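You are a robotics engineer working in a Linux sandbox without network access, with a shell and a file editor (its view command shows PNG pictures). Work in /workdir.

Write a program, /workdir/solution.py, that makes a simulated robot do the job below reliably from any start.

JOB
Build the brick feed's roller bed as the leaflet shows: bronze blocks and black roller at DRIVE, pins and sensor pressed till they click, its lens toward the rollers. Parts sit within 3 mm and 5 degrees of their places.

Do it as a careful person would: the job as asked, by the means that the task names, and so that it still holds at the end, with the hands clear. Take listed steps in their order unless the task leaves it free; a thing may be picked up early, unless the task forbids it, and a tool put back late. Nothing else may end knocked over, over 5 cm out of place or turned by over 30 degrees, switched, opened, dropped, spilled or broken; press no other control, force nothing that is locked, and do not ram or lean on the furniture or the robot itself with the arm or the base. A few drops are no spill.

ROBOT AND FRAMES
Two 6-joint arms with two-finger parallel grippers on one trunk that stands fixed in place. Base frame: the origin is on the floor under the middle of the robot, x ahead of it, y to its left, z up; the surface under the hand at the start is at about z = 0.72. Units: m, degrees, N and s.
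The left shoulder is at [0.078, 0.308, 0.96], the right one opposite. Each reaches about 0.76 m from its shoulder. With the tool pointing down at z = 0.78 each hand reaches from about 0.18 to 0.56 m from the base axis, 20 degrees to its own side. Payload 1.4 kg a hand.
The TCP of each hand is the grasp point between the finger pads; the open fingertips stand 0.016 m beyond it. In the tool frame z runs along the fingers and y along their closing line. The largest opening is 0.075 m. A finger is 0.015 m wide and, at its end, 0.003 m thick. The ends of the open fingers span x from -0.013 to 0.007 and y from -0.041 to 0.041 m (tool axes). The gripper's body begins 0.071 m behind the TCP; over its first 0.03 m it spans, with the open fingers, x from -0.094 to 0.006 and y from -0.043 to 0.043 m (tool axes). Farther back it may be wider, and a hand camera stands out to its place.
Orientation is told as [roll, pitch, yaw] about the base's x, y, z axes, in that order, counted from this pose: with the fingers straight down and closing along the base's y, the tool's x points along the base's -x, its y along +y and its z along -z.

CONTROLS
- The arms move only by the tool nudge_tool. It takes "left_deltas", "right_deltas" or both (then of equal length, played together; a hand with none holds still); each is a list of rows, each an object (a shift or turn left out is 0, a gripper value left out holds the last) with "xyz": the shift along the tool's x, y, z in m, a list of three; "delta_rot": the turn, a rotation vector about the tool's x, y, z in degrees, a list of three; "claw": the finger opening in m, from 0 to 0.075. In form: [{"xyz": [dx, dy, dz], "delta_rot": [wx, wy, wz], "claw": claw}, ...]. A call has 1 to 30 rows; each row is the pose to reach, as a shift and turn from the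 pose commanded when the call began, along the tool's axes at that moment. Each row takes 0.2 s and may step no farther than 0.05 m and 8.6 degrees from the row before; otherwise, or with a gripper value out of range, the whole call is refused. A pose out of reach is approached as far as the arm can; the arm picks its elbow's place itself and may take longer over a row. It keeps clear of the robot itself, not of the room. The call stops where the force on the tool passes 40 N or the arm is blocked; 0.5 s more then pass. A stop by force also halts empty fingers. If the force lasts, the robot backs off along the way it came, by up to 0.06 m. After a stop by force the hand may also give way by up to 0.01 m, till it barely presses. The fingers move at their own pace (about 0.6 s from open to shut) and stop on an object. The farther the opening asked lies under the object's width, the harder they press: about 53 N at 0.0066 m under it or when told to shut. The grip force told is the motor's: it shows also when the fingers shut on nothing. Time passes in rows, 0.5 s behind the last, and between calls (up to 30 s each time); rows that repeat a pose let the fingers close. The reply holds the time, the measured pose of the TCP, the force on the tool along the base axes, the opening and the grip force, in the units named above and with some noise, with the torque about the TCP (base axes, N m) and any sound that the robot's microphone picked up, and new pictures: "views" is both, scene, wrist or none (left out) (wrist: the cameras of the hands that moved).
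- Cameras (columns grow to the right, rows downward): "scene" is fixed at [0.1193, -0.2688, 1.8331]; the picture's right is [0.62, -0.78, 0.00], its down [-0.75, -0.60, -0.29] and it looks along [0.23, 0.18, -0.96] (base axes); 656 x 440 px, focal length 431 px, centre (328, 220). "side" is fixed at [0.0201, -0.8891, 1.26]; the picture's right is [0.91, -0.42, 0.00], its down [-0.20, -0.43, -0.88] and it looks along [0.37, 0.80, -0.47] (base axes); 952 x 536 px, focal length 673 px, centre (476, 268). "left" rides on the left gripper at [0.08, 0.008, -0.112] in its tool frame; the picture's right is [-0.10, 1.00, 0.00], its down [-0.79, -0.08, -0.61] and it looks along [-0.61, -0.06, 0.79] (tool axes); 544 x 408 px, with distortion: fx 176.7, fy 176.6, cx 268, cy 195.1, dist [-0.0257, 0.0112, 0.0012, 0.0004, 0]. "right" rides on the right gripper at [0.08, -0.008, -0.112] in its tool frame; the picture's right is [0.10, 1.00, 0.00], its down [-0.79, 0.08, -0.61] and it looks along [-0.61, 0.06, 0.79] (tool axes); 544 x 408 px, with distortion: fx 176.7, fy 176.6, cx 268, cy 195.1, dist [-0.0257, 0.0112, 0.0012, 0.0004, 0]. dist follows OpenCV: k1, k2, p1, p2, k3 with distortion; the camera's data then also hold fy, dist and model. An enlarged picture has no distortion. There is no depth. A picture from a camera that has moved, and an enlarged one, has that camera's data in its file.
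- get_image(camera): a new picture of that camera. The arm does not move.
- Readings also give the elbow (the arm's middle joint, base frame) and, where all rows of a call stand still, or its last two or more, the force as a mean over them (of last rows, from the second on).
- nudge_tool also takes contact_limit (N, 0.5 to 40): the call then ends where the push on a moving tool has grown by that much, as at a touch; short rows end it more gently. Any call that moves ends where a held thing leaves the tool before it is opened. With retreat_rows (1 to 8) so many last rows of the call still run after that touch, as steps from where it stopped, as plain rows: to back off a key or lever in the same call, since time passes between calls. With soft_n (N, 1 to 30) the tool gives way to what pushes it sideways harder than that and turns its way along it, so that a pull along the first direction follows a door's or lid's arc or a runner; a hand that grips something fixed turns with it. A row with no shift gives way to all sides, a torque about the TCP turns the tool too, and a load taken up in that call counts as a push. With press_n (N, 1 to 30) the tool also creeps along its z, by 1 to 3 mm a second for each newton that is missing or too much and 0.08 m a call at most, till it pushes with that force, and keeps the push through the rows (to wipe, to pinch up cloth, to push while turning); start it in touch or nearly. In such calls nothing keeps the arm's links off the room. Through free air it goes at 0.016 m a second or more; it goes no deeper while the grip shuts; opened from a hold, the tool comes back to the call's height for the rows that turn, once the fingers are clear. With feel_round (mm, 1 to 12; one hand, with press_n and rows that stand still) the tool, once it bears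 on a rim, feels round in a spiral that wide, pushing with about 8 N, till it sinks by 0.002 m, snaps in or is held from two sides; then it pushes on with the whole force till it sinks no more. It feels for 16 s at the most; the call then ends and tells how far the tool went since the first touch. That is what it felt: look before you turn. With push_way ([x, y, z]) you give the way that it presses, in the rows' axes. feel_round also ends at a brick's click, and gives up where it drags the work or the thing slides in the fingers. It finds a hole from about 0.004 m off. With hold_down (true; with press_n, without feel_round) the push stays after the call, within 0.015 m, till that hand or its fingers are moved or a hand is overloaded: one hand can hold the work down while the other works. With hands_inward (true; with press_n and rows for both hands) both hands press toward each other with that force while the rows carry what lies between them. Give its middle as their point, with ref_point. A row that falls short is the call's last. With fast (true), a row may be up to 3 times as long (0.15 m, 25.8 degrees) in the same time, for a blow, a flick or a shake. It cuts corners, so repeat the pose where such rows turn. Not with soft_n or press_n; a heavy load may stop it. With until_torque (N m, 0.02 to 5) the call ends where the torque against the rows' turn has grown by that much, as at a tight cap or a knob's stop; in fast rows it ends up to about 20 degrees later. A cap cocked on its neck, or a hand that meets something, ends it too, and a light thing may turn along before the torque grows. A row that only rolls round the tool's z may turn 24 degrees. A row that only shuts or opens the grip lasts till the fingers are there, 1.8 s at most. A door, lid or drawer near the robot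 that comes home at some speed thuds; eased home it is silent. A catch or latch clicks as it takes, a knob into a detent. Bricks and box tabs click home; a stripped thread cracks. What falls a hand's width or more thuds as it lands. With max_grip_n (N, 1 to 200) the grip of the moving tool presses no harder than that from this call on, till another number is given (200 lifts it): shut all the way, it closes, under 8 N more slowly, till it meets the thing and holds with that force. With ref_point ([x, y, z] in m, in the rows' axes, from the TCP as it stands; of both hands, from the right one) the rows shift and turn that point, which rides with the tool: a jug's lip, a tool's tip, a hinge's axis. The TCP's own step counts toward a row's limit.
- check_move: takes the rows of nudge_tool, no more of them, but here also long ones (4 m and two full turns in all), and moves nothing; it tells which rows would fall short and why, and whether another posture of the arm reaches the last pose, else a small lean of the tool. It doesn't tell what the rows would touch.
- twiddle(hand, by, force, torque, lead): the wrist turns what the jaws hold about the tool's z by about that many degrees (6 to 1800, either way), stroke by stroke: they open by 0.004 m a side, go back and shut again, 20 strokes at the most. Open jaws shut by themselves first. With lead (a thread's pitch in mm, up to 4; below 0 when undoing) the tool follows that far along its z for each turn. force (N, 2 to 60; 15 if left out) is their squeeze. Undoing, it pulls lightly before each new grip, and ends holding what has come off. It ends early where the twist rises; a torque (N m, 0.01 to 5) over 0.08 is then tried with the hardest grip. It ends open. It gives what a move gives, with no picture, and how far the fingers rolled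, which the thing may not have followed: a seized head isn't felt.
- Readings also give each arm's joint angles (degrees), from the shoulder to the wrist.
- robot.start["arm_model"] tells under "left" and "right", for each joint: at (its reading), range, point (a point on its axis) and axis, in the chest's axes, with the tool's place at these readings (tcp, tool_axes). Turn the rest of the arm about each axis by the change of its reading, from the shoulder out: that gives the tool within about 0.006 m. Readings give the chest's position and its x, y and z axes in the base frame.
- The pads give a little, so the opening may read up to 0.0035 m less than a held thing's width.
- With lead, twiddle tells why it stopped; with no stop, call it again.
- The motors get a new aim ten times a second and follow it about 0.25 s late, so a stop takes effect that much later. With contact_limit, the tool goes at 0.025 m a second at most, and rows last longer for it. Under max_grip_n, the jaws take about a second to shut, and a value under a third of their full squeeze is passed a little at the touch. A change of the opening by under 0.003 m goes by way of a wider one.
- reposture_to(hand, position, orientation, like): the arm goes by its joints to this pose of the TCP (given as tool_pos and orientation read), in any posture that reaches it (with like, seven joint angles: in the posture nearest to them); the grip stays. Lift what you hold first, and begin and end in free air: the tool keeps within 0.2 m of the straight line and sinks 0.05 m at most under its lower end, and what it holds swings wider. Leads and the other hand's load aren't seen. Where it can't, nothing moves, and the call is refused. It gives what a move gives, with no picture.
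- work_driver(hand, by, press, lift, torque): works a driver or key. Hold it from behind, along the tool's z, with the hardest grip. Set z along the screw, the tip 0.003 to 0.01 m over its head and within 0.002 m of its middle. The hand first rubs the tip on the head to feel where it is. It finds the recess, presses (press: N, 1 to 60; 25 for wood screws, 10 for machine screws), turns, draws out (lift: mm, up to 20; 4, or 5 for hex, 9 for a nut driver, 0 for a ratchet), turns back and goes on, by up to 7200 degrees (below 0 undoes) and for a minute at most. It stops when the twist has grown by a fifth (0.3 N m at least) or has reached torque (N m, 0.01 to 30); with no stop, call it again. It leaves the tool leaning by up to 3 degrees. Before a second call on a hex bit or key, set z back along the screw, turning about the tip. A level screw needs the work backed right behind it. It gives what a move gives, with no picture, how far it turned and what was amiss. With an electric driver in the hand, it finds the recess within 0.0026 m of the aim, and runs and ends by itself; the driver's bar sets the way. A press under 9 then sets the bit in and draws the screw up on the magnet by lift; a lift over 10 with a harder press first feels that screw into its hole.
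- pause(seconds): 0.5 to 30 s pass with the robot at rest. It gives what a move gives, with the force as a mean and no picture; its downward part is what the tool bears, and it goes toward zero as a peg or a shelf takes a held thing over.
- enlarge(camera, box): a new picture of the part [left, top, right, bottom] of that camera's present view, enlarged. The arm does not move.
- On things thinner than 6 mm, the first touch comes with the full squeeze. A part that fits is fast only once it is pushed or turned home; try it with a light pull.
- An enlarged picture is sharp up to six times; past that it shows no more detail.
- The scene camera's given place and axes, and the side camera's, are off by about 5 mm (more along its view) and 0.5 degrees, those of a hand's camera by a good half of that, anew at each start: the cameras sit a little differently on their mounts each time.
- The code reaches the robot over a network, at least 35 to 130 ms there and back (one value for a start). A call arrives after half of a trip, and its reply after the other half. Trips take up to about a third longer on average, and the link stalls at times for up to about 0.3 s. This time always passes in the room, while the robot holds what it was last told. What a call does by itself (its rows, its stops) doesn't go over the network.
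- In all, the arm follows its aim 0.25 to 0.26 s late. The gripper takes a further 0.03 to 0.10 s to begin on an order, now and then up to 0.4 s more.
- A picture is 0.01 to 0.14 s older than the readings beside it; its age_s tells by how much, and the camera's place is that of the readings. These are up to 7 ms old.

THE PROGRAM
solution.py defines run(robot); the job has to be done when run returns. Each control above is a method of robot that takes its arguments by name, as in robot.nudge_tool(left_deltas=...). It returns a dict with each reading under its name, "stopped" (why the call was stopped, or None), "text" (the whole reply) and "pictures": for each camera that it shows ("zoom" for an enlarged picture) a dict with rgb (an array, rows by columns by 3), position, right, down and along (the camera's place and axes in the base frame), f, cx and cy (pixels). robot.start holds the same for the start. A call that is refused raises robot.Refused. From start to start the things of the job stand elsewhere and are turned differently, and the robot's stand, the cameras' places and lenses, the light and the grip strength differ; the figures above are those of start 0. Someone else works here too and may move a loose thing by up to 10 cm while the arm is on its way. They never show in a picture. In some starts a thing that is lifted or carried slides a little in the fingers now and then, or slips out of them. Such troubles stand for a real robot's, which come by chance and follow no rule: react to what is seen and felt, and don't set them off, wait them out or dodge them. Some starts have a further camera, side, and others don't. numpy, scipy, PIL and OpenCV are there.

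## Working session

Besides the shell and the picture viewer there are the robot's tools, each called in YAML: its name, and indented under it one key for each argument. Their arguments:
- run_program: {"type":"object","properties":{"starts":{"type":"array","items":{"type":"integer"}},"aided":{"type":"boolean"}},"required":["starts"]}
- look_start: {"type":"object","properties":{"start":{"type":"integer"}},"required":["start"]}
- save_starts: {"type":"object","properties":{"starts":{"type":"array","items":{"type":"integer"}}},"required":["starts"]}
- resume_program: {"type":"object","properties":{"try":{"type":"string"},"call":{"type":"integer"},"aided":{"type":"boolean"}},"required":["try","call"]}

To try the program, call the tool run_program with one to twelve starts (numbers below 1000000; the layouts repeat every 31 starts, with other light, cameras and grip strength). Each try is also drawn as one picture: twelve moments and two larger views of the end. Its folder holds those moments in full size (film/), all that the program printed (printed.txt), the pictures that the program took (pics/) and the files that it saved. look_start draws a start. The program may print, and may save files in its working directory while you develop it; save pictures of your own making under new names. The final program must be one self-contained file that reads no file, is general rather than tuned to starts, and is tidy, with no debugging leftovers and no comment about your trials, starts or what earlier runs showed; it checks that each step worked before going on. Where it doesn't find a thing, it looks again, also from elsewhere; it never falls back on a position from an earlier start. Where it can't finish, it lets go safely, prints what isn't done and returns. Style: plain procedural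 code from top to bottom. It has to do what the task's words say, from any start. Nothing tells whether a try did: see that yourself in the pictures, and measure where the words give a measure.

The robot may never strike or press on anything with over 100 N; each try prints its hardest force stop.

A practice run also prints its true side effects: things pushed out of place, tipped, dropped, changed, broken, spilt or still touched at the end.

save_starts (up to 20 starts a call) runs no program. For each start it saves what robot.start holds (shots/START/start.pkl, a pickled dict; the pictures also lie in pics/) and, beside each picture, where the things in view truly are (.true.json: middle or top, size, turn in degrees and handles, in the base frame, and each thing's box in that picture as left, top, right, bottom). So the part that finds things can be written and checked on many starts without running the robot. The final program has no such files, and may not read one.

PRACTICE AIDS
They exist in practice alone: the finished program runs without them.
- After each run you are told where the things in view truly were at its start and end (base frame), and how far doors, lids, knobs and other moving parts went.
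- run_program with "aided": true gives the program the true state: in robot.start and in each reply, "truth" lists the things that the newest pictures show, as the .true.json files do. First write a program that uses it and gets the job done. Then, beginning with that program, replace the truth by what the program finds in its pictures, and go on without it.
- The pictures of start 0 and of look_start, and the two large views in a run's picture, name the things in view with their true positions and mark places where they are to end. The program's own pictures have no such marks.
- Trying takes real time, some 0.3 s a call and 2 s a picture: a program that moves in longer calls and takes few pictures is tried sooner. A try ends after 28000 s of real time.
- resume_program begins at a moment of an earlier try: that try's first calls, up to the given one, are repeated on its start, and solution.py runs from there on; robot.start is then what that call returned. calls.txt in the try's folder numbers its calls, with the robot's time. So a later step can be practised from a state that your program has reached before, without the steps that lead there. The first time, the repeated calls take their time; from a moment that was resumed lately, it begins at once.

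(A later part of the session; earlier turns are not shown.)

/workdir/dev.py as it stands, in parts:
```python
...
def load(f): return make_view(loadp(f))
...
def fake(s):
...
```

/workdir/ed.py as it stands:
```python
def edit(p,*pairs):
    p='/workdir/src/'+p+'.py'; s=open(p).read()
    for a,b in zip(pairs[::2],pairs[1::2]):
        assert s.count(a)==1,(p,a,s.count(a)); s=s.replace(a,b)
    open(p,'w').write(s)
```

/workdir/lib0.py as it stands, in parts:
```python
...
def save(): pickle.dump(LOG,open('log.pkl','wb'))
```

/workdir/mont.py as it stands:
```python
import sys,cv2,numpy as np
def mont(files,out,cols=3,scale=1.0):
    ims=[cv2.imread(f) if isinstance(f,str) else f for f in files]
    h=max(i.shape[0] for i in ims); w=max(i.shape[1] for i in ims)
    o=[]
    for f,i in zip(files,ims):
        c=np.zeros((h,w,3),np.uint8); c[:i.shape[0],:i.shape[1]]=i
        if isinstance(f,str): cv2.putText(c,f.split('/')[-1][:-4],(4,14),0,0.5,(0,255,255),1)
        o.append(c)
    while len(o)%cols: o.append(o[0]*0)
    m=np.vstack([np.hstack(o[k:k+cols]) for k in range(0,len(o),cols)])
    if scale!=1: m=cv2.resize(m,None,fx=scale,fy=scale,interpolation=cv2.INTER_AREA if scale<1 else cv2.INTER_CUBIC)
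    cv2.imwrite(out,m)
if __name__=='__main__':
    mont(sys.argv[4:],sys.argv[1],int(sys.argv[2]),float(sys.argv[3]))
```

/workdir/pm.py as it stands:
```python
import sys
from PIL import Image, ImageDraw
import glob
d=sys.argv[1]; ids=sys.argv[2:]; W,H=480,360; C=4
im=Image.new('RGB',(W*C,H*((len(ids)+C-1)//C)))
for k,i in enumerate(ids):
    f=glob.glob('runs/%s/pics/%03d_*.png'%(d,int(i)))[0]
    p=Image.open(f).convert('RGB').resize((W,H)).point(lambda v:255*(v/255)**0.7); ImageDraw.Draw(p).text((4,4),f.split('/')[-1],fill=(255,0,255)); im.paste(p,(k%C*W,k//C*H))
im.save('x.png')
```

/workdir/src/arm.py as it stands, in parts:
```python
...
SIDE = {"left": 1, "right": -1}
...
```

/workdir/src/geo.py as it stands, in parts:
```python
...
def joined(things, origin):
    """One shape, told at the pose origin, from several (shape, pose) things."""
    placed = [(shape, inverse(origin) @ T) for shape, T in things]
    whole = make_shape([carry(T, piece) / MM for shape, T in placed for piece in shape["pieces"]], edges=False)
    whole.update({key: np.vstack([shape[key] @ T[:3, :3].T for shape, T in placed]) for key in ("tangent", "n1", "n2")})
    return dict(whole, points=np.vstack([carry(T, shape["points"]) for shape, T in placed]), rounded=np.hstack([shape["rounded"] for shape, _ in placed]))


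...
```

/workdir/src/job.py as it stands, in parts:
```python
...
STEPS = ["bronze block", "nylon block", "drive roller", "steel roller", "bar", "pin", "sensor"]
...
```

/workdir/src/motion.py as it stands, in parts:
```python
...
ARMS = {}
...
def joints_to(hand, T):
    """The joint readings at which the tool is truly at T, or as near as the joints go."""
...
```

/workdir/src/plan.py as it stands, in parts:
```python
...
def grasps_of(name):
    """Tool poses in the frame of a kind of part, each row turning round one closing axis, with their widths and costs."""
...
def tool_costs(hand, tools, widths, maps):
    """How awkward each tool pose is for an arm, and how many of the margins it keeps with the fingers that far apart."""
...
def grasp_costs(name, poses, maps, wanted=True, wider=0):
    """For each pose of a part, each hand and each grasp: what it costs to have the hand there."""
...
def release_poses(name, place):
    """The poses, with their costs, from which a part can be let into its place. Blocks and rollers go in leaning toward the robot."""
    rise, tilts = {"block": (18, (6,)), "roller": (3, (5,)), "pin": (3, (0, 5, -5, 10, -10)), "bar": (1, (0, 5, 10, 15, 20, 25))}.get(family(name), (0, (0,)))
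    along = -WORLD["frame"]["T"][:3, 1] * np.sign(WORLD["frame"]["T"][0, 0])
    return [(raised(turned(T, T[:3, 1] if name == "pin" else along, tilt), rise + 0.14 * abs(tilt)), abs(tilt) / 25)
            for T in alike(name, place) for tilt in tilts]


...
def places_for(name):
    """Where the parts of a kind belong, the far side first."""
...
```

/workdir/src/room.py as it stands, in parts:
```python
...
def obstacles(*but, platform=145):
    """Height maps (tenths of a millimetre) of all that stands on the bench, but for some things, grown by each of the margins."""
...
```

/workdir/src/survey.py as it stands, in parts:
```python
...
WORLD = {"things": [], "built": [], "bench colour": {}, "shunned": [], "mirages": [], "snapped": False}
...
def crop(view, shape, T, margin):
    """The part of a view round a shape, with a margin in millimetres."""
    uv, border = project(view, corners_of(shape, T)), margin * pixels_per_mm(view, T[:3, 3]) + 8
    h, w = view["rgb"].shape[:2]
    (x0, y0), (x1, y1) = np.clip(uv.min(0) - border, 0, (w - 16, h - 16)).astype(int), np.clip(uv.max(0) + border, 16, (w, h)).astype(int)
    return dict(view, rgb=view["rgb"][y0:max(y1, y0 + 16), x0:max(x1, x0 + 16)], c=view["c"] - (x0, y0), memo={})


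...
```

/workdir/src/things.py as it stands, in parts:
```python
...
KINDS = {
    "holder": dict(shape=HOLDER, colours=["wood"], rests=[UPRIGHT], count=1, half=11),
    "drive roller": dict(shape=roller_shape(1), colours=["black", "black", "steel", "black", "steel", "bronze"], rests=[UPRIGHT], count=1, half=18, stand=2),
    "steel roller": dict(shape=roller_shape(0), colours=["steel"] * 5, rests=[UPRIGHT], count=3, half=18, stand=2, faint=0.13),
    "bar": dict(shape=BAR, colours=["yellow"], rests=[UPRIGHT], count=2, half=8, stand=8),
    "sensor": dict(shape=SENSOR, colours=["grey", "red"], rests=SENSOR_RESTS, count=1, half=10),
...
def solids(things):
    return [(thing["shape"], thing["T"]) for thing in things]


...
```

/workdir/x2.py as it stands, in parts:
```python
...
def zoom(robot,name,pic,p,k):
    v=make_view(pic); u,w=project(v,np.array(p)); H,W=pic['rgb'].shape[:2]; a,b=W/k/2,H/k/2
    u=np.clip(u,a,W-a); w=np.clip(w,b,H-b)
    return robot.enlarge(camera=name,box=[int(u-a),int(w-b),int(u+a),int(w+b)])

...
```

View /workdir/xa.png

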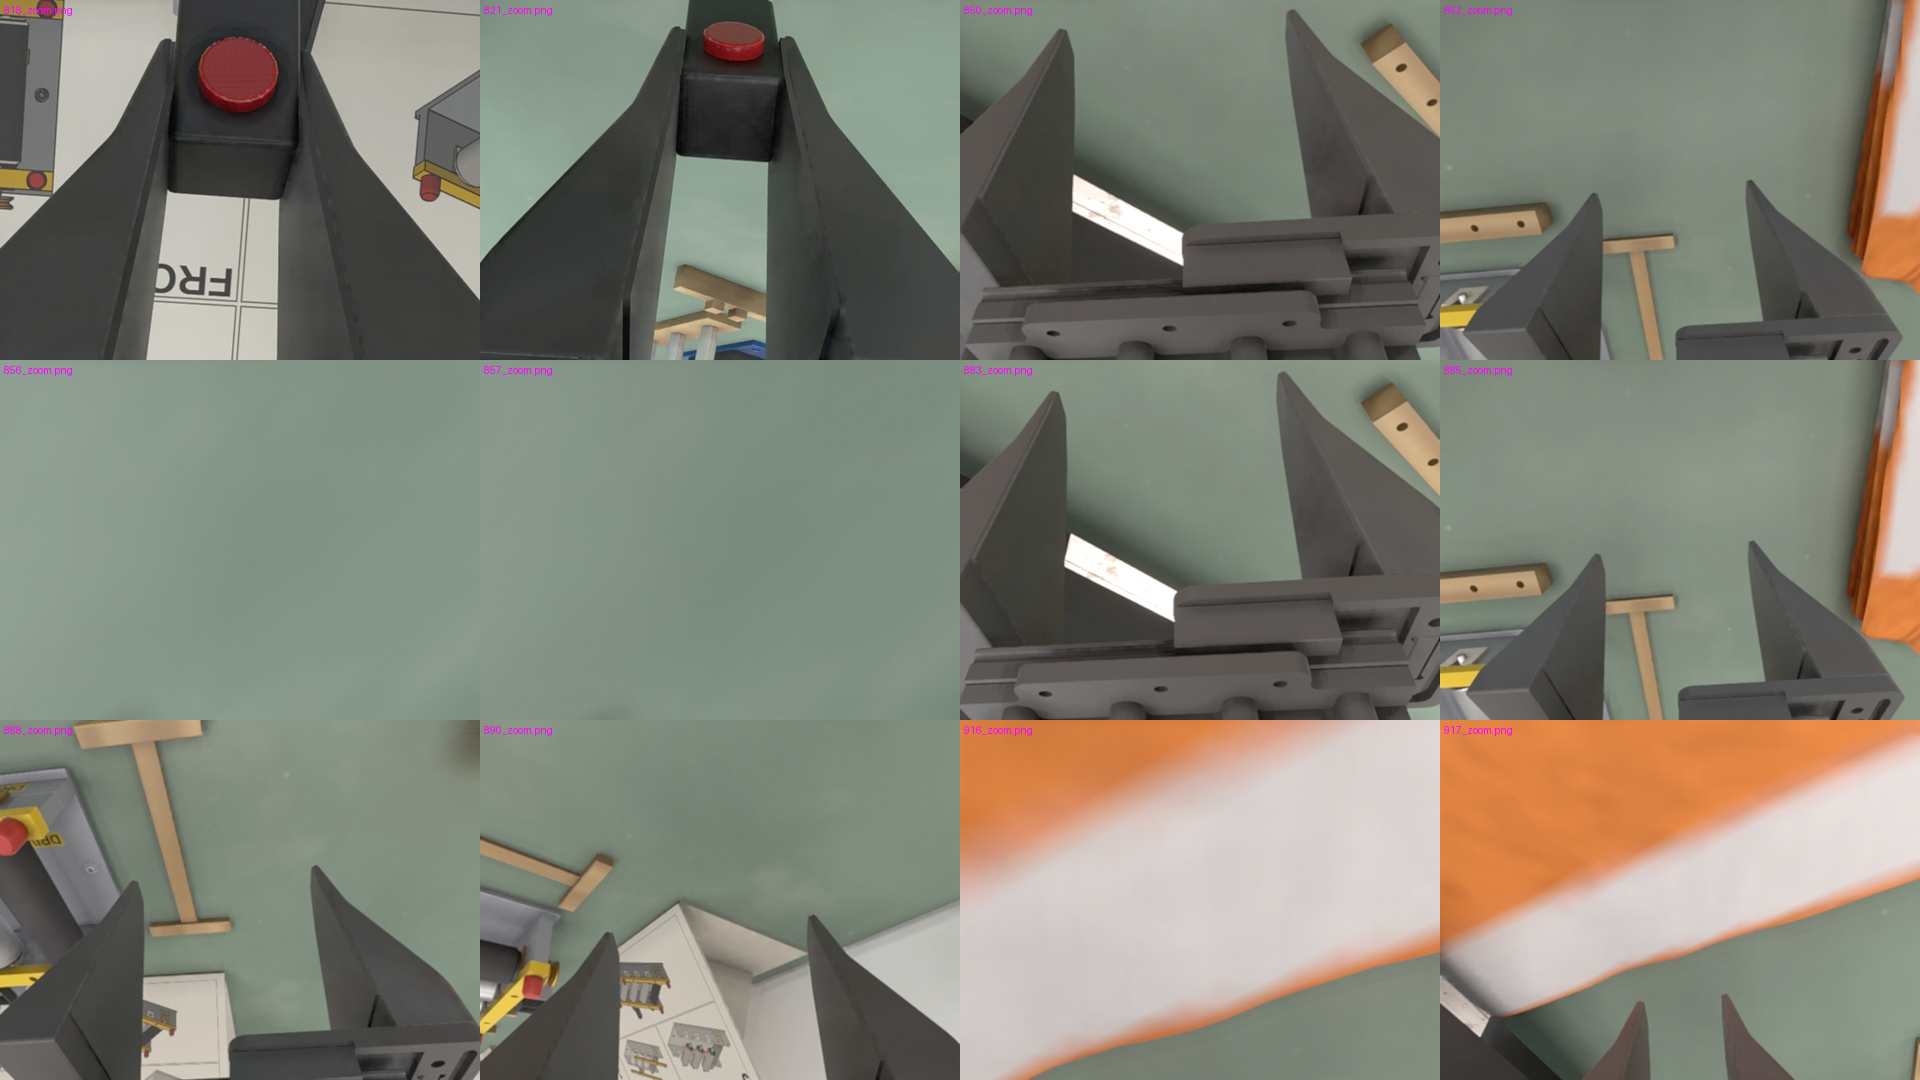

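View /workdir/x.png

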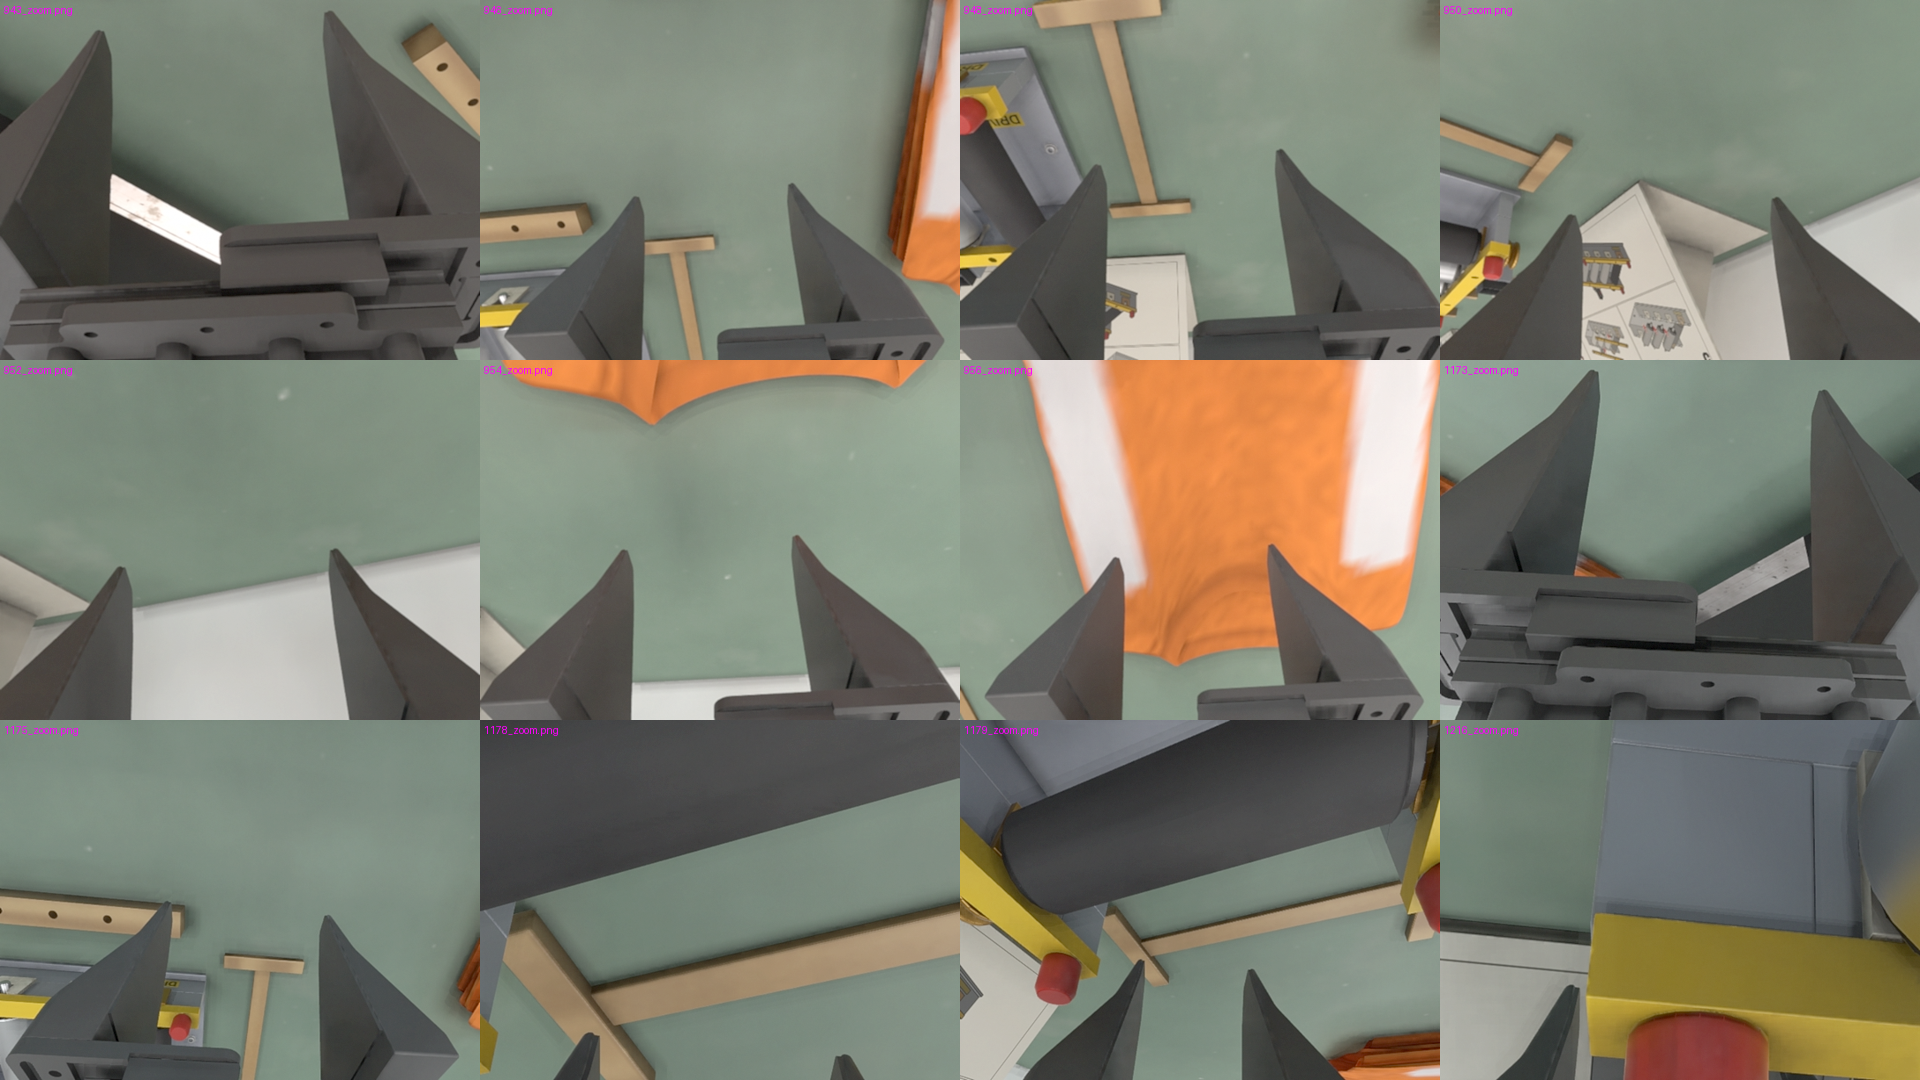

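```bash
cd /workdir && for s in 21 23 25 26; do echo "== $s"; cat runs/028_start$s/printed.txt; grep -n reposture runs/028_start$s/calls.txt | awk '{print $1}' | cut -d: -f2 | tr '\n' ' '; echo; wc -l < runs/028_start$s/calls.txt; done; ls runs/028_start25/pics | head -8; python - <<'E'
import json,glob
f=sorted(glob.glob('/workdir/runs/028_start25/pics/*zoom.json'))[40]
print(f,open(f).read()[:900])
E
cat src/hooks.py; cat b.sh final.py
```

```text
== 21
Trying again: a bronze block does not go in
The roller bed is built.
1 5 97 99 697 748 751 
753
== 23
Trying again: the fingers missed a pin
The roller bed is built.
1 5 511 529 532 784 838 841 
843
== 25
Trying again: the fingers missed a bronze block
Trying again: the fingers missed a nylon block
Trying again: stopped in row 10 (left hand): the held thing left the tool; the commanded pose is now the measured one
Trying again: stopped in row 30 (right hand): the held thing left the tool; the commanded pose is now the measured one
Trying again: the fingers missed a pin
The roller bed is built.
1 5 42 45 309 312 541 543 676 678 747 750 867 870 
872
== 26
Trying again: the fingers missed a nylon block
Trying again: stopped in row 11 (left hand): the held thing left the tool; the commanded pose is now the measured one
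The roller bed is built.
1 5 239 242 275 277 701 746 847 850 
852
000_left.json
000_left.png
000_right.json
000_right.png
000_scene.json
000_scene.png
000_side.json
000_side.png
/workdir/runs/028_start25/pics/076_zoom.json {"position": [0.2075, 0.2617, 0.9247], "right": [0.3334, 0.9428, 0.0034], "down": [0.7851, -0.2797, 0.5526], "along": [0.522, -0.1816, -0.8334], "f": 981.1, "cx": 280.5, "cy": 476.9, "age_s": 0.042}


# ---- development hooks (not part of the final program)
import time as _time, traceback as _tb, pickle as _pickle, os as _os
_LOG = open('log.txt', 'w', buffering=1); _N = {'call': 0, 'pic': 0, 't0': _time.time()}
np.set_printoptions(suppress=True, linewidth=220, precision=1)
def _f(x):
    if isinstance(x, np.ndarray) and x.shape == (4, 4): return str(pose_twist(x) / np.r_[[MM] * 3, [DEG] * 3])
    return '%.2f' % x if isinstance(x, (float, np.floating)) else str(x)
def log(*a): print(_N['call'], *map(_f, a), file=_LOG)
def note(what, D, T=None):
    if T is not None: R = pose(axes=T[:3, :3]); D = R @ D @ inverse(R)
    log(what, D)
class _Proxy:
    def __init__(s, r): s.r = r; s.start = r.start; s.Refused = r.Refused
    def __getattr__(s, name):
        def call(**k):
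            r = getattr(s.r, name)(**k); _N['call'] += 1
            if 'truth' in r: _N['truth'] = r['truth']
            if name != 'enlarge':
                h = k.get('hand') or ('left' if 'left_deltas' in k else 'right')
                o = {a: b for a, b in k.items() if 'deltas' not in a and a not in ('position', 'orientation', 'like', 'hand')}
                if o or r.get('stopped') or any(w in r['text'] for w in ('click', 'thud', 'crack', 'sound', 'heard')):
                    log('  >', name, h[0], o, 'F', np.array(r[h + '_force']), 'w', 1000 * r[h + '_width'], 'g', r[h + '_grip_force'], 'STOP' if r['stopped'] else '',
                        ' | '.join(l for l in r['text'].split('\n') if not l.startswith(('left_', 'right_', 'chest', 'truth', '- ', 'time', 'left joints', 'right joints')))[:420])
                _RAW.append((_N['call'], name, k, {a: b for a, b in r.items() if a not in ('pictures', 'truth')}, {g: (ARMS[g].get('aim'), ARMS[g]['droop'].copy()) for g in ARMS}))
            return r
        return call
_RAW = []
def _draw(view, shape, T, others, im, col):
    for u in outline(view, shape, T, others, 900)['uv']:
        x, y = np.round(u).astype(int); im[y, x] = col
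_locate = locate
def locate(view, shape, T, spread, others=(), rounds=2):
    out = _locate(view, shape, T, spread, others, rounds)
    if view['rgb'].shape[1] == 544 and 400 < view['rgb'].shape[0] < 415:
        name = next((k for k in KINDS if KINDS[k]['shape'] is shape), 'tips' if shape is TIPS else 'frame').split()[-1]
        im = (255 * (view['rgb'][:, :, ::-1] / 255.) ** 0.75).astype(np.uint8); _draw(view, shape, out[0], others, im, (255, 0, 255))
        _N['pic'] += 1; cv2.imwrite('o%04d_%d_%s.jpg' % (_N['call'], _N['pic'] % 10, name), im, [cv2.IMWRITE_JPEG_QUALITY, 93])
        R = pose(axes=T[:3, :3]); log('  see', name, out[2], R @ inverse(T) @ out[0] @ inverse(R))
        _SEEN.append((_N['call'], name, {k: v for k, v in view.items() if k not in ('memo', 'rgb')}, T, spread, [({k: s[k] for k in ('planes', 'first', 'middle', 'radius', 'pieces')}, t) for s, t in others if np.linalg.norm(t[:3, 3] - T[:3, 3]) < 0.22 + s['radius']], out))
    return out
_SEEN = []
def _strip(ts): return [{k: v for k, v in t.items() if k != 'shape'} for t in ts]
def checkpoint():
    W = dict(WORLD, things=_strip(WORLD['things']), built=_strip(WORLD['built']), mirages=_strip(WORLD['mirages'])); W.pop('frame'); W.pop('overview', 0)
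    import zlib; open('state%d.z' % _N['call'], 'wb').write(zlib.compress(_pickle.dumps((W, {h: dict(a, lens=dict(a['lens'], memo={}, rgb=a['lens']['rgb'] * 0)) for h, a in ARMS.items()}, _N['scene'])), 1)); log('checkpoint')
def resume():
    if not RESUME: return False
    import zlib, base64; W, A, _N['scene'] = _pickle.loads(zlib.decompress(base64.b64decode(RESUME))); WORLD.update(W); ARMS.update(A)
    for t in WORLD['things'] + WORLD['built'] + WORLD['mirages']: t['shape'] = FRAME if t['kind'] == 'frame' else KINDS[t['kind']]['shape']
    fr = WORLD['frame'] = WORLD['things'][0]; _N['proxy'].start = dict(_N['proxy'].start, pictures={'scene': _N['scene']}); _N['call'] = RESUME_CALL
    g = globals(); mg = map_ground; g['map_ground'] = lambda: 'overview' in WORLD and mg()
    for t in WORLD['built']: fr['shape'] = joined(solids([fr, t]), fr['T'])
    return True
_run = run
def run(robot):
    _N['proxy'] = _Proxy(robot)
    if not RESUME and 'scene' not in robot.start.get('pictures', {}): _N['proxy'].start = dict(robot.start, pictures=robot.get_image(camera='scene')['pictures'])
    if not RESUME: _N['scene'] = dict(_N['proxy'].start['pictures']['scene']); _N['scene']['rgb'] = _N['scene']['rgb'] * 0
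    try: _run(_N['proxy'])
    except BaseException: log(_tb.format_exc()); print('crash')
    log('end', _time.time() - _N['t0']); _pickle.dump((_RAW, _SEEN, WORLD.get('frame', {}).get('T')), open('raw.pkl', 'wb'))
def dev_steps(steps): return DEV_STEPS(steps) if 'DEV_STEPS' in globals() else steps
def dev_hands(hands): return [] if resume() else hands
#!/bin/sh
# b.sh [state file|-] [extra.py] : development build
cd /workdir; cat src/geo.py src/see.py src/arm.py src/things.py src/survey.py src/room.py src/motion.py src/scene.py src/plan.py src/job.py $2 src/hooks.py > solution.py
if [ -f "$1" ]; then echo "RESUME='$(base64 -w0 $1)'; RESUME_CALL=$(basename $1 .z | tr -d a-z)" >> solution.py; else echo "RESUME=None" >> solution.py; fi
python -m py_compile solution.py
import re, ast, sys
s = ''.join(open('src/%s.py' % n).read() for n in 'head geo see arm things survey room motion scene plan job'.split())
s = re.sub(r'^ *(log|note|checkpoint)\(.*\)\n', '', s, flags=re.M).replace('dev_steps(STEPS)', 'STEPS').replace('dev_hands(SIDE)', 'SIDE')
open('solution.py', 'w').write(s.rstrip() + '\n')
tree = ast.parse(s)
loads = [n.id for n in ast.walk(tree) if isinstance(n, ast.Name) and isinstance(n.ctx, ast.Load)]
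tops = set()
for n in tree.body:
    if isinstance(n, (ast.FunctionDef, ast.ClassDef)): tops.add(n.name)
    elif isinstance(n, ast.Assign): tops |= {m.id for t in n.targets for m in ast.walk(t) if isinstance(m, ast.Name)}
    elif isinstance(n, (ast.Import, ast.ImportFrom)): tops |= {a.asname or a.name for a in n.names}
print('unused globals', sorted(tops - set(loads) - {'run'}))
import builtins
for f in ast.walk(tree):
    if isinstance(f, ast.FunctionDef) and f in tree.body:
        st = {n.id for n in ast.walk(f) if isinstance(n, ast.Name) and isinstance(n.ctx, ast.Store)} | {a.arg for n in ast.walk(f) if isinstance(n, ast.arguments) for a in n.args + n.kwonlyargs + [x for x in (n.vararg, n.kwarg) if x]}
        st |= {n.name for n in ast.walk(f) if isinstance(n, (ast.FunctionDef, ast.ExceptHandler)) and n is not f and n.name}
        ld = {n.id for n in ast.walk(f) if isinstance(n, ast.Name) and isinstance(n.ctx, ast.Load)}
        if st - ld - {'_'}: print('unused in', f.name, st - ld - {'_'})
        if ld - st - tops - set(dir(builtins)): print('UNDEFINED in', f.name, ld - st - tops - set(dir(builtins)))
        if st & tops: print('shadows in', f.name, st & tops)
L = s.split('\n'); print(len(L), 'lines; longer than 160:', [(i + 1, len(l)) for i, l in enumerate(L) if len(l) > 160])
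```

```bash
cd /workdir && cat > lastpics.py <<'E'
import sys,glob,re
d=sys.argv[1]
calls=[l.split() for l in open('runs/%s/calls.txt'%d)]
pics=sorted(int(f.split('/')[-1].split('_')[0]) for f in glob.glob('runs/%s/pics/*zoom.png'%d))
en=[int(c[0]) for c in calls if c[-1]=='enlarge']
print(len(pics),len(en))
for c in map(int,sys.argv[2:]):
    k=sum(e<c for e in en)
    print(c,pics[k-2:k], [x[-1][:3] for x in calls[c-9:c]])
E
python lastpics.py 028_start23 529; python lastpics.py 028_start25 42 309 747; python lastpics.py 028_start26 239
```

```text
234 234
529 [570, 572] ['nud', 'enl', 'nud', 'enl', 'nud', 'nud', 'nud', 'nud', 'rep']
314 314
42 [40, 43] ['enl', 'nud', 'enl', 'nud', 'nud', 'nud', 'nud', 'nud', 'rep']
309 [332, 334] ['nud', 'nud', 'nud', 'nud', 'nud', 'nud', 'nud', 'nud', 'rep']
747 [793, 795] ['nud', 'nud', 'enl', 'nud', 'enl', 'nud', 'nud', 'nud', 'rep']
302 302
239 [267, 269] ['nud', 'nud', 'enl', 'nud', 'enl', 'nud', 'nud', 'nud', 'rep']
```

```bash
cd /workdir && python pm.py 028_start25 40 43 332 334 793 795 && cp x.png xa.png && python pm.py 028_start23 570 572 && cp x.png xb.png && python pm.py 028_start26 267 269 && python - <<'E'
from PIL import Image
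a,b,c=[Image.open(f) for f in ('xa.png','xb.png','x.png')]
im=Image.new('RGB',(1920,1080)); im.paste(a,(0,0)); im.paste(b.crop((0,0,960,360)),(0,720)); im.paste(c.crop((0,0,960,360)),(960,720)); im.save('x.png')
E
```

```text
(no output)
```

View /workdir/x.png

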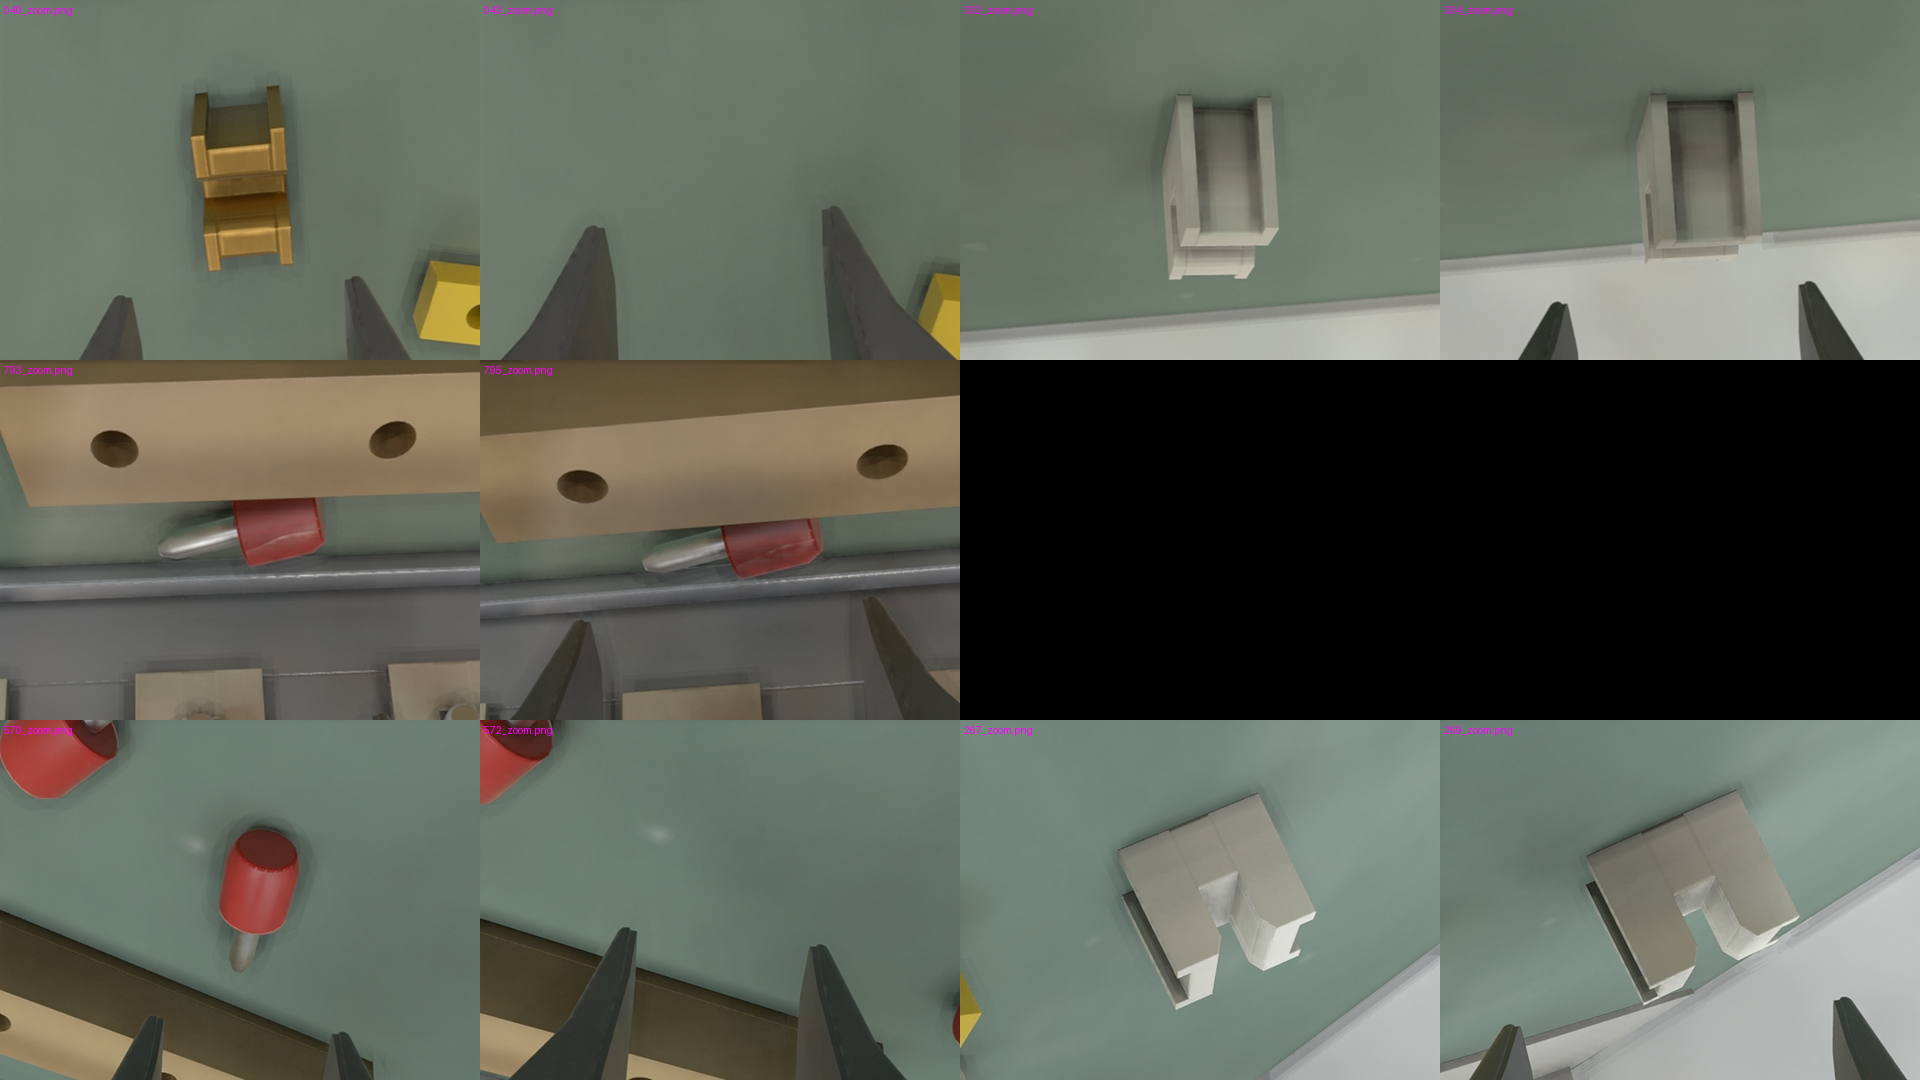

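```bash
cd /workdir; ls shots | tr '\n' ' '; echo; cat dev.py | head -40; cat ex_rake.py | head -30; ls runs/027_start33 | grep state | tr '\n' ' '; ls runs/026_start41 | grep state | tr '\n' ' '; python -c "
import pickle;d=pickle.load(open('frameP.pkl','rb'));print(type(d), len(d))"; cat rk.py | head -40
```

```text
0 1 10 11 12 13 14 15 16 17 18 19 2 3 4 5 6 7 8 9 
import json,pickle,glob,sys,time,os
for _f in ('geo','see','arm','things','survey','room','motion','scene','plan','job'):
    if os.path.exists(f'/workdir/src/{_f}.py'): exec(compile(open(f'/workdir/src/{_f}.py').read(),f'src/{_f}.py','exec'))
from mont import mont
np.set_printoptions(suppress=True,linewidth=200,precision=2)
def loadp(f):
    c=json.load(open(f[:-4]+'.json')); c['rgb']=cv2.imread(f)[:,:,::-1].copy(); return c
def load(f): return make_view(loadp(f))
def draw(view,things,others=(),scale=1.5,col=(0,0,255),im=None,gamma=1):
    if im is None: im=cv2.resize((255*(view['rgb'][:,:,::-1]/255.)**gamma).astype(np.uint8),None,fx=scale,fy=scale,interpolation=cv2.INTER_CUBIC)
    for k,(s,T) in enumerate(things):
        l=outline(view,s,T,list(others)+[t for j,t in enumerate(things) if j!=k],3000)
        for u in l['uv']:
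            x,y=np.round((u+.5)*scale-.5).astype(int); im[y,x]=col
    return im
STARTS=range(20)
def log(*a): pass
def fake(s):
    "world from the stored survey of a start"
    WORLD.clear(); WORLD.update({'bench colour':{},'built':[],'shunned':[],'mirages':[],'snapped':False})
    v=pickle.load(open(f'/tmp/sv{s}.pkl','rb')); v['T'],F,th=pickle.load(open(f'/tmp/th{s}.pkl','rb'))
    for t in th: t['shape']=KINDS[t['kind']]['shape']
    WORLD['frame']={'kind':'frame','shape':FRAME,'T':F}; WORLD['things']=[WORLD['frame']]+th
    for h in SIDE: ARMS[h]={'q':PARKED,'model':np.zeros(18),'held':None}
    tr=json.load(open(glob.glob(f'shots/{s}/pics/*scene*.true.json')[0])); tr=tr['things'] if isinstance(tr,dict) else tr
    off=np.median([min((x['T'][:3,3]-t['centre'] for x in th),key=np.linalg.norm) for t in tr],0)
    for h in SIDE: ARMS[h]['model'][15:17]=off[:2]/MM
    WORLD['wall']=F[0,3]+0.37; v.update(blind=arm_pixels(v),known=False); WORLD['overview']=v; map_ground(); return v
def hmap():
    h=obstacles()[150:900,150:1450,1]; return cv2.applyColorMap(np.clip(np.sqrt(h)*24,0,255).astype(np.uint8),cv2.COLORMAP_TURBO)[::-1,::-1]

_IDS={0: [0.2887, 0.4242, 0.9867, 0.3106, -0.2433, 0.9926], 1: [0.3408, 0.2002, 0.9621, 0.3239, -0.0847, 0.9622], 2: [0.252, 0.4715, 1.0159, 0.2698, -0.4505, 0.9961], 3: [0.2513, 0.4754, 0.962, 0.2726, -0.4478, 0.9921], 4: [0.2727, 0.4476, 0.9605, 0.294, -0.1578, 1.0004], 5: [0.2819, 0.434, 0.9612, 0.2941, -0.1574, 1.013], 6: [0.3369, 0.2042, 0.9622, 0.2716, -0.4486, 0.9887], 7: [0.2991, 0.4059, 0.9854, 0.3227, -0.2258, 0.9619], 8: [0.2611, 0.4633, 0.9607, 0.2964, -0.1514, 1.0256], 9: [0.2353, 0.4939, 0.9611, 0.2851, -0.4295, 0.9591], 10: [0.252, 0.4741, 0.9621, 0.3252, -0.0816, 0.9622], 11: [0.2529, 0.4764, 0.9941, 0.3193, -0.0956, 0.9624], 12: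 [0.2888, 0.1658, 1.0186, 0.308, -0.1275, 0.9619], 13: [0.2924, 0.4133, 0.9603, 0.2857, -0.1738, 0.9972], 14: [0.3183, 0.2305, 0.961, 0.2914, -0.4171, 0.9586], 15: [0.2519, 0.477, 1.0215, 0.3222, -0.0842, 0.9625], 16: [0.2957, 0.4122, 0.9605, 0.3101, -0.2423, 0.962], 17: [0.2604, 0.4648, 0.9806, 0.3196, -0.0983, 0.9625], 18: [0.3468, 0.1904, 0.9622, 0.3216, -0.086, 0.9622], 19: [0.2895, 0.1652, 1.0265, 0.324, -0.0829, 0.9621]}
def start_id(robot): return min(_IDS,key=lambda s:np.linalg.norm(np.r_[robot.start["left_tool_pos"],robot.start["right_tool_pos"]]-_IDS[s]))
_build = build
def DEV_STEPS(steps): return steps[:1] if _N['id'] == 15 else steps[:2]
def build(robot):
    _N['id'] = start_id(robot); log('id', _N['id'])
    if _N['id'] in (15, 11, 0): return _build(robot)
    survey(robot)
    def attempt(f):
        try: log('TEST ->', f()); checkpoint()
        except (Mishap, robot.Refused) as m:
            log('MISHAP', m); clear_hands(robot); survey(robot)
    def far(): return max(of_kind(WORLD['things'], 'nylon block'), key=lambda t: t['T'][0, 3])
    def dragged(name):
        t = min(of_kind(WORLD['things'], name), key=lambda t: t['T'][0, 3] * (-1 if name == 'pin' else 1)); T = t['T']; log('before', name, T); r = shove(robot, t)
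        log('after', name, min(of_kind(WORLD['things'], name), key=lambda t: np.linalg.norm(t['T'][:3, 3] - T[:3, 3]))['T']); return r
    log('far', far()['T'])
    attempt(lambda: rake(robot, far(), ways_on('nylon block', open_places('nylon block'), obstacles(), 2)[0]))
    for name in ('bronze block', 'pin', 'sensor'): attempt(lambda: dragged(name))
<class 'tuple'> 2
exec(open('dev.py').read())
def lean(T): return '%d/%d'%(np.degrees(np.arccos(-T[2,2])),np.degrees(np.arcsin(T[2,1])))
class Done(Exception): pass
def pick(robot,bar,to_go,rough):
    c,h,tool,w,o=best_grasp(bar,to_go,rough); print('  bar grasp %.1f'%c,h,lean(tool),(inverse(bar['T'])@tool)[:3,3]/MM,'q',joints_to(h,tool).round())
    ARMS[h].update(grip=inverse(tool)@bar['T'],width=w); P=best_stroke(h,THING)
    print('  azimuth %d slope %d'%(np.degrees(np.arctan2(*(P[0]-P[1])[1::-1,3])),np.degrees(np.arcsin(abs(P[1][2,0])))))
    for T in P@inverse(ARMS[h]['grip']): print('   ',(T[:3,3]/MM).round(),lean(T),joints_to(h,T).round(),'%.2f'%tool_costs(h,T[None],16,obstacles())[0][0])
    raise Done
for a in sys.argv[1:]:
    s,x,y,yaw=map(float,a.split(',')); fake(int(s)); off=ARMS['left']['model'][15:]*MM
    bl=[t for t in WORLD['things'] if 'block' in t['kind']]; THING=bl[-1]; near=x<0.3
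    if not near: WORLD['things']=[t for t in WORLD['things'] if t is THING or 'block' not in t['kind']]
    THING['T']=pose(np.array([x,y,0.7328])+off)@turn(EZ,yaw); t0=time.time()
    print(a,'slides',len(slides(THING,60)),'strokes',len(rake_strokes(THING)),'drag %.1f'%best_shove(THING)[0])
    try: print(rake(None,THING,None))
    except Done: pass
    print('  %.0fs'%(time.time()-t0),flush=True)
```

```bash
cd /workdir && cat ed.py && python - <<'E'
from ed import edit
edit('plan','''def tool_costs(hand, tools, widths, maps):
    """How awkward each tool pose is for an arm, and how many of the margins it keeps with the fingers that far apart."""
''','''def tool_costs(hand, tools, widths, maps, steady=False):
    """How awkward each tool pose is for an arm, and how many of the margins it keeps with the fingers that far apart.

    A stretched arm sways, which counts where it has to be steady."""
''','''    index, edge, spare = index[fine], edge[fine], spare[fine]
''','''    index, edge, spare, elbow = index[fine], edge[fine], spare[fine], q[fine, 2] - max(model[2], 0)
''','''    for T in WORLD["shunned"]:
''','''    costs[index] += steady * np.interp(elbow, (24, 31, 42), (3, 0.6, 0))
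    for T in WORLD["shunned"]:
''','''def grasp_costs(name, poses, maps, wanted=True, wider=0):''','''def grasp_costs(name, poses, maps, wanted=True, wider=0, steady=False):''',
'''openings[some].ravel(), maps)[0]''','''openings[some].ravel(), maps, steady)[0]''',
'''grasp_costs(name, [T for T, _ in goals], maps) +''','''grasp_costs(name, [T for T, _ in goals], maps, steady=True) +''',
'''round(arm["width"]) + 7, maps)[0]''','''round(arm["width"]) + 7, maps, steady=True)[0]''')
E
python - <<'E'
import json,glob
for s in range(20):
    tr=json.load(open(glob.glob(f'/workdir/shots/{s}/pics/*scene*.true.json')[0])); tr=tr['things'] if isinstance(tr,dict) else tr
    if s==0: print([t['name'] for t in tr])
E
ls /tmp/th*.pkl | wc -l; python - <<'E'
import pickle,numpy as np,sys
for s in range(20):
    try:
        _,F,th=pickle.load(open(f'/tmp/th{s}.pkl','rb')); print(s,F[:2,3].round(3),round(np.degrees(np.arctan2(F[1,0],F[0,0]))))
    except Exception as e: print(s,e)
E
```

```text
def edit(p,*pairs):
    p='/workdir/src/'+p+'.py'; s=open(p).read()
    for a,b in zip(pairs[::2],pairs[1::2]):
        assert s.count(a)==1,(p,a,s.count(a)); s=s.replace(a,b)
    open(p,'w').write(s)
['bronze bearing block', 'bronze bearing block', 'nylon bearing block', 'nylon bearing block', 'nylon bearing block', 'nylon bearing block', 'nylon bearing block', 'nylon bearing block', 'drive roller', 'steel roller', 'steel roller', 'steel roller', 'keeper bar', 'keeper bar', 'lock pin', 'lock pin']
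20
0 [ 0.518 -0.167] 0
1 [ 0.519 -0.015] 0
2 [ 0.572 -0.051] 0
3 [ 0.519 -0.063] 0
4 [ 0.56  -0.118] 0
5 [ 0.565 -0.169] 0
6 [ 0.574 -0.049] 0
7 [ 0.52  -0.201] 0
8 [ 0.53  -0.117] 0
9 [ 0.525 -0.011] 0
10 [ 0.513 -0.06 ] 0
11 [ 0.555 -0.068] 0
12 [ 0.564 -0.072] 0
13 [ 0.518 -0.172] 0
14 [ 0.527 -0.014] 0
15 [ 0.543 -0.059] 0
16 [ 0.511 -0.221] 0
17 [ 0.518 -0.109] 0
18 [ 0.504 -0.003] 0
19 [0.528 0.004] 0
```

```bash
cd /workdir && cat > el.py <<'E'
exec(open('dev.py').read())
def lean(T): return '%d/%d'%(np.degrees(np.arccos(-T[2,2])),np.degrees(np.arcsin(T[2,1])))
for s in map(int,sys.argv[1:]):
    fake(s)
    for h in SIDE: ARMS[h]['reserve']=1
    WORLD['things']=[WORLD['frame']]; print('start',s,WORLD['frame']['T'][:2,3],ARMS['left']['model'][15:])
    for name in STEPS:
        maps=obstacles(); g=grasps_of(name)
        for place in places_for(name):
            if place[0,3]>WORLD['frame']['T'][0,3]+0.01:
                goals=release_poses(name,place); out=[]
                for st in (False,True):
                    c=grasp_costs(name,[T for T,_ in goals],maps,steady=st)+np.array([c for _,c in goals])[:,None,None]+g[2]
                    p,k,i=np.unravel_index(c.argmin(),c.shape); h=list(SIDE)[k]; tool=goals[p][0]@g[0][i]
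                    out.append('%.2f %s el %d lean %s n<1.6:%d'%(c.min(),h[0],joints_to(h,tool)[2],lean(tool),(c.min(0)<1.6).sum()))
                print('  ',name,(place[:2,3]*1000).round(),' | '.join(out),flush=True)
        for place in places_for(name):
            t={'kind':name,'shape':KINDS[name]['shape'],'T':place}; fr=WORLD['frame']; fr['shape']=joined(solids([fr,t]),fr['T'])
E
(timeout 500 python el.py 6 5 > /tmp/e1.txt 2>&1 &) ; timeout 500 python el.py 2 16 > /tmp/e2.txt 2>&1; sleep 5; cat /tmp/e1.txt /tmp/e2.txt
```

```text
start 6 [ 0.57 -0.05] [ 2.13 12.27  0.  ]
   bronze block [644.  42.] 0.56 l el 62 lean 51/0 n<1.6:20 | 0.56 l el 62 lean 51/0 n<1.6:20
   nylon block [644. -18.] 0.55 r el 62 lean 51/0 n<1.6:20 | 0.55 r el 62 lean 51/0 n<1.6:20
   nylon block [644. -78.] 0.43 r el 68 lean 46/0 n<1.6:24 | 0.43 r el 68 lean 46/0 n<1.6:24
   nylon block [ 645. -138.] 0.40 r el 69 lean 41/0 n<1.6:30 | 0.40 r el 69 lean 41/0 n<1.6:30
   bar [644. -48.] 1.51 r el 37 lean 51/-15 n<1.6:8 | 1.74 r el 49 lean 43/-20 n<1.6:0
   pin [643.  74.] 0.19 l el 71 lean 50/0 n<1.6:136 | 0.19 l el 71 lean 50/0 n<1.6:136
   pin [ 645. -170.] 0.15 r el 70 lean 40/0 n<1.6:132 | 0.15 r el 70 lean 40/0 n<1.6:114
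   sensor [676. -48.] 0.27 r el 51 lean 50/0 n<1.6:7 | 0.27 r el 51 lean 50/0 n<1.6:7
start 5 [ 0.56 -0.17] [-3.81 -8.45  0.  ]
   bronze block [635. -79.] 0.46 r el 65 lean 46/0 n<1.6:24 | 0.46 r el 65 lean 46/0 n<1.6:24
   nylon block [ 635. -139.] 0.41 r el 76 lean 46/0 n<1.6:30 | 0.41 r el 76 lean 46/0 n<1.6:30
   nylon block [ 635. -199.] 0.39 r el 76 lean 41/0 n<1.6:36 | 0.39 r el 76 lean 41/0 n<1.6:34
   nylon block [ 634. -259.] 0.38 r el 71 lean 36/0 n<1.6:36 | 0.38 r el 71 lean 36/0 n<1.6:36
   bar [ 635. -169.] 1.16 r el 39 lean 15/14 n<1.6:204 | 1.22 r el 43 lean 33/-14 n<1.6:204
   pin [635. -47.] 0.19 r el 70 lean 50/0 n<1.6:158 | 0.19 r el 70 lean 50/0 n<1.6:150
   pin [ 634. -291.] 0.14 r el 69 lean 35/0 n<1.6:192 | 0.14 r el 69 lean 35/0 n<1.6:176
   sensor [ 667. -169.] 0.11 r el 72 lean 50/0 n<1.6:13 | 0.11 r el 72 lean 50/0 n<1.6:13
start 2 [ 0.57 -0.05] [2.02 8.95 0.  ]
   bronze block [642.  39.] 0.55 l el 63 lean 51/0 n<1.6:20 | 0.55 l el 63 lean 51/0 n<1.6:20
   nylon block [642. -21.] 0.55 r el 63 lean 51/0 n<1.6:20 | 0.55 r el 63 lean 51/0 n<1.6:20
   nylon block [642. -81.] 0.42 r el 69 lean 46/0 n<1.6:24 | 0.42 r el 69 lean 46/0 n<1.6:24
   nylon block [ 642. -141.] 0.39 r el 70 lean 41/0 n<1.6:30 | 0.39 r el 70 lean 41/0 n<1.6:30
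   bar [642. -51.] 1.30 r el 39 lean 51/-14 n<1.6:28 | 1.42 r el 39 lean 51/-14 n<1.6:8
   pin [642.  71.] 0.19 l el 71 lean 50/0 n<1.6:136 | 0.19 l el 71 lean 50/0 n<1.6:136
   pin [ 642. -173.] 0.15 r el 72 lean 40/0 n<1.6:144 | 0.15 r el 72 lean 40/0 n<1.6:126
   sensor [674. -51.] 0.27 r el 52 lean 50/0 n<1.6:7 | 0.27 r el 52 lean 50/0 n<1.6:7
start 16 [ 0.51 -0.22] [ -8.36 -11.1    0.  ]
   bronze block [ 581. -131.] 0.37 r el 69 lean 31/0 n<1.6:210 | 0.37 r el 69 lean 31/0 n<1.6:186
   nylon block [ 581. -191.] 0.36 r el 77 lean 31/0 n<1.6:222 | 0.36 r el 77 lean 31/0 n<1.6:222
   nylon block [ 581. -251.] 0.35 r el 73 lean 26/0 n<1.6:258 | 0.35 r el 73 lean 26/0 n<1.6:248
   nylon block [ 580. -311.] 0.35 r el 75 lean 26/0 n<1.6:204 | 0.35 r el 75 lean 26/0 n<1.6:194
   bar [ 581. -221.] 0.62 r el 46 lean 4/5 n<1.6:544 | 0.62 r el 46 lean 4/5 n<1.6:540
   pin [581. -99.] 0.13 r el 72 lean 34/0 n<1.6:288 | 0.13 r el 72 lean 34/0 n<1.6:278
   pin [ 580. -343.] 0.11 r el 71 lean 25/0 n<1.6:240 | 0.11 r el 71 lean 25/0 n<1.6:240
   sensor [ 613. -222.] 0.05 r el 73 lean 34/0 n<1.6:21 | 0.05 r el 73 lean 34/0 n<1.6:20
```

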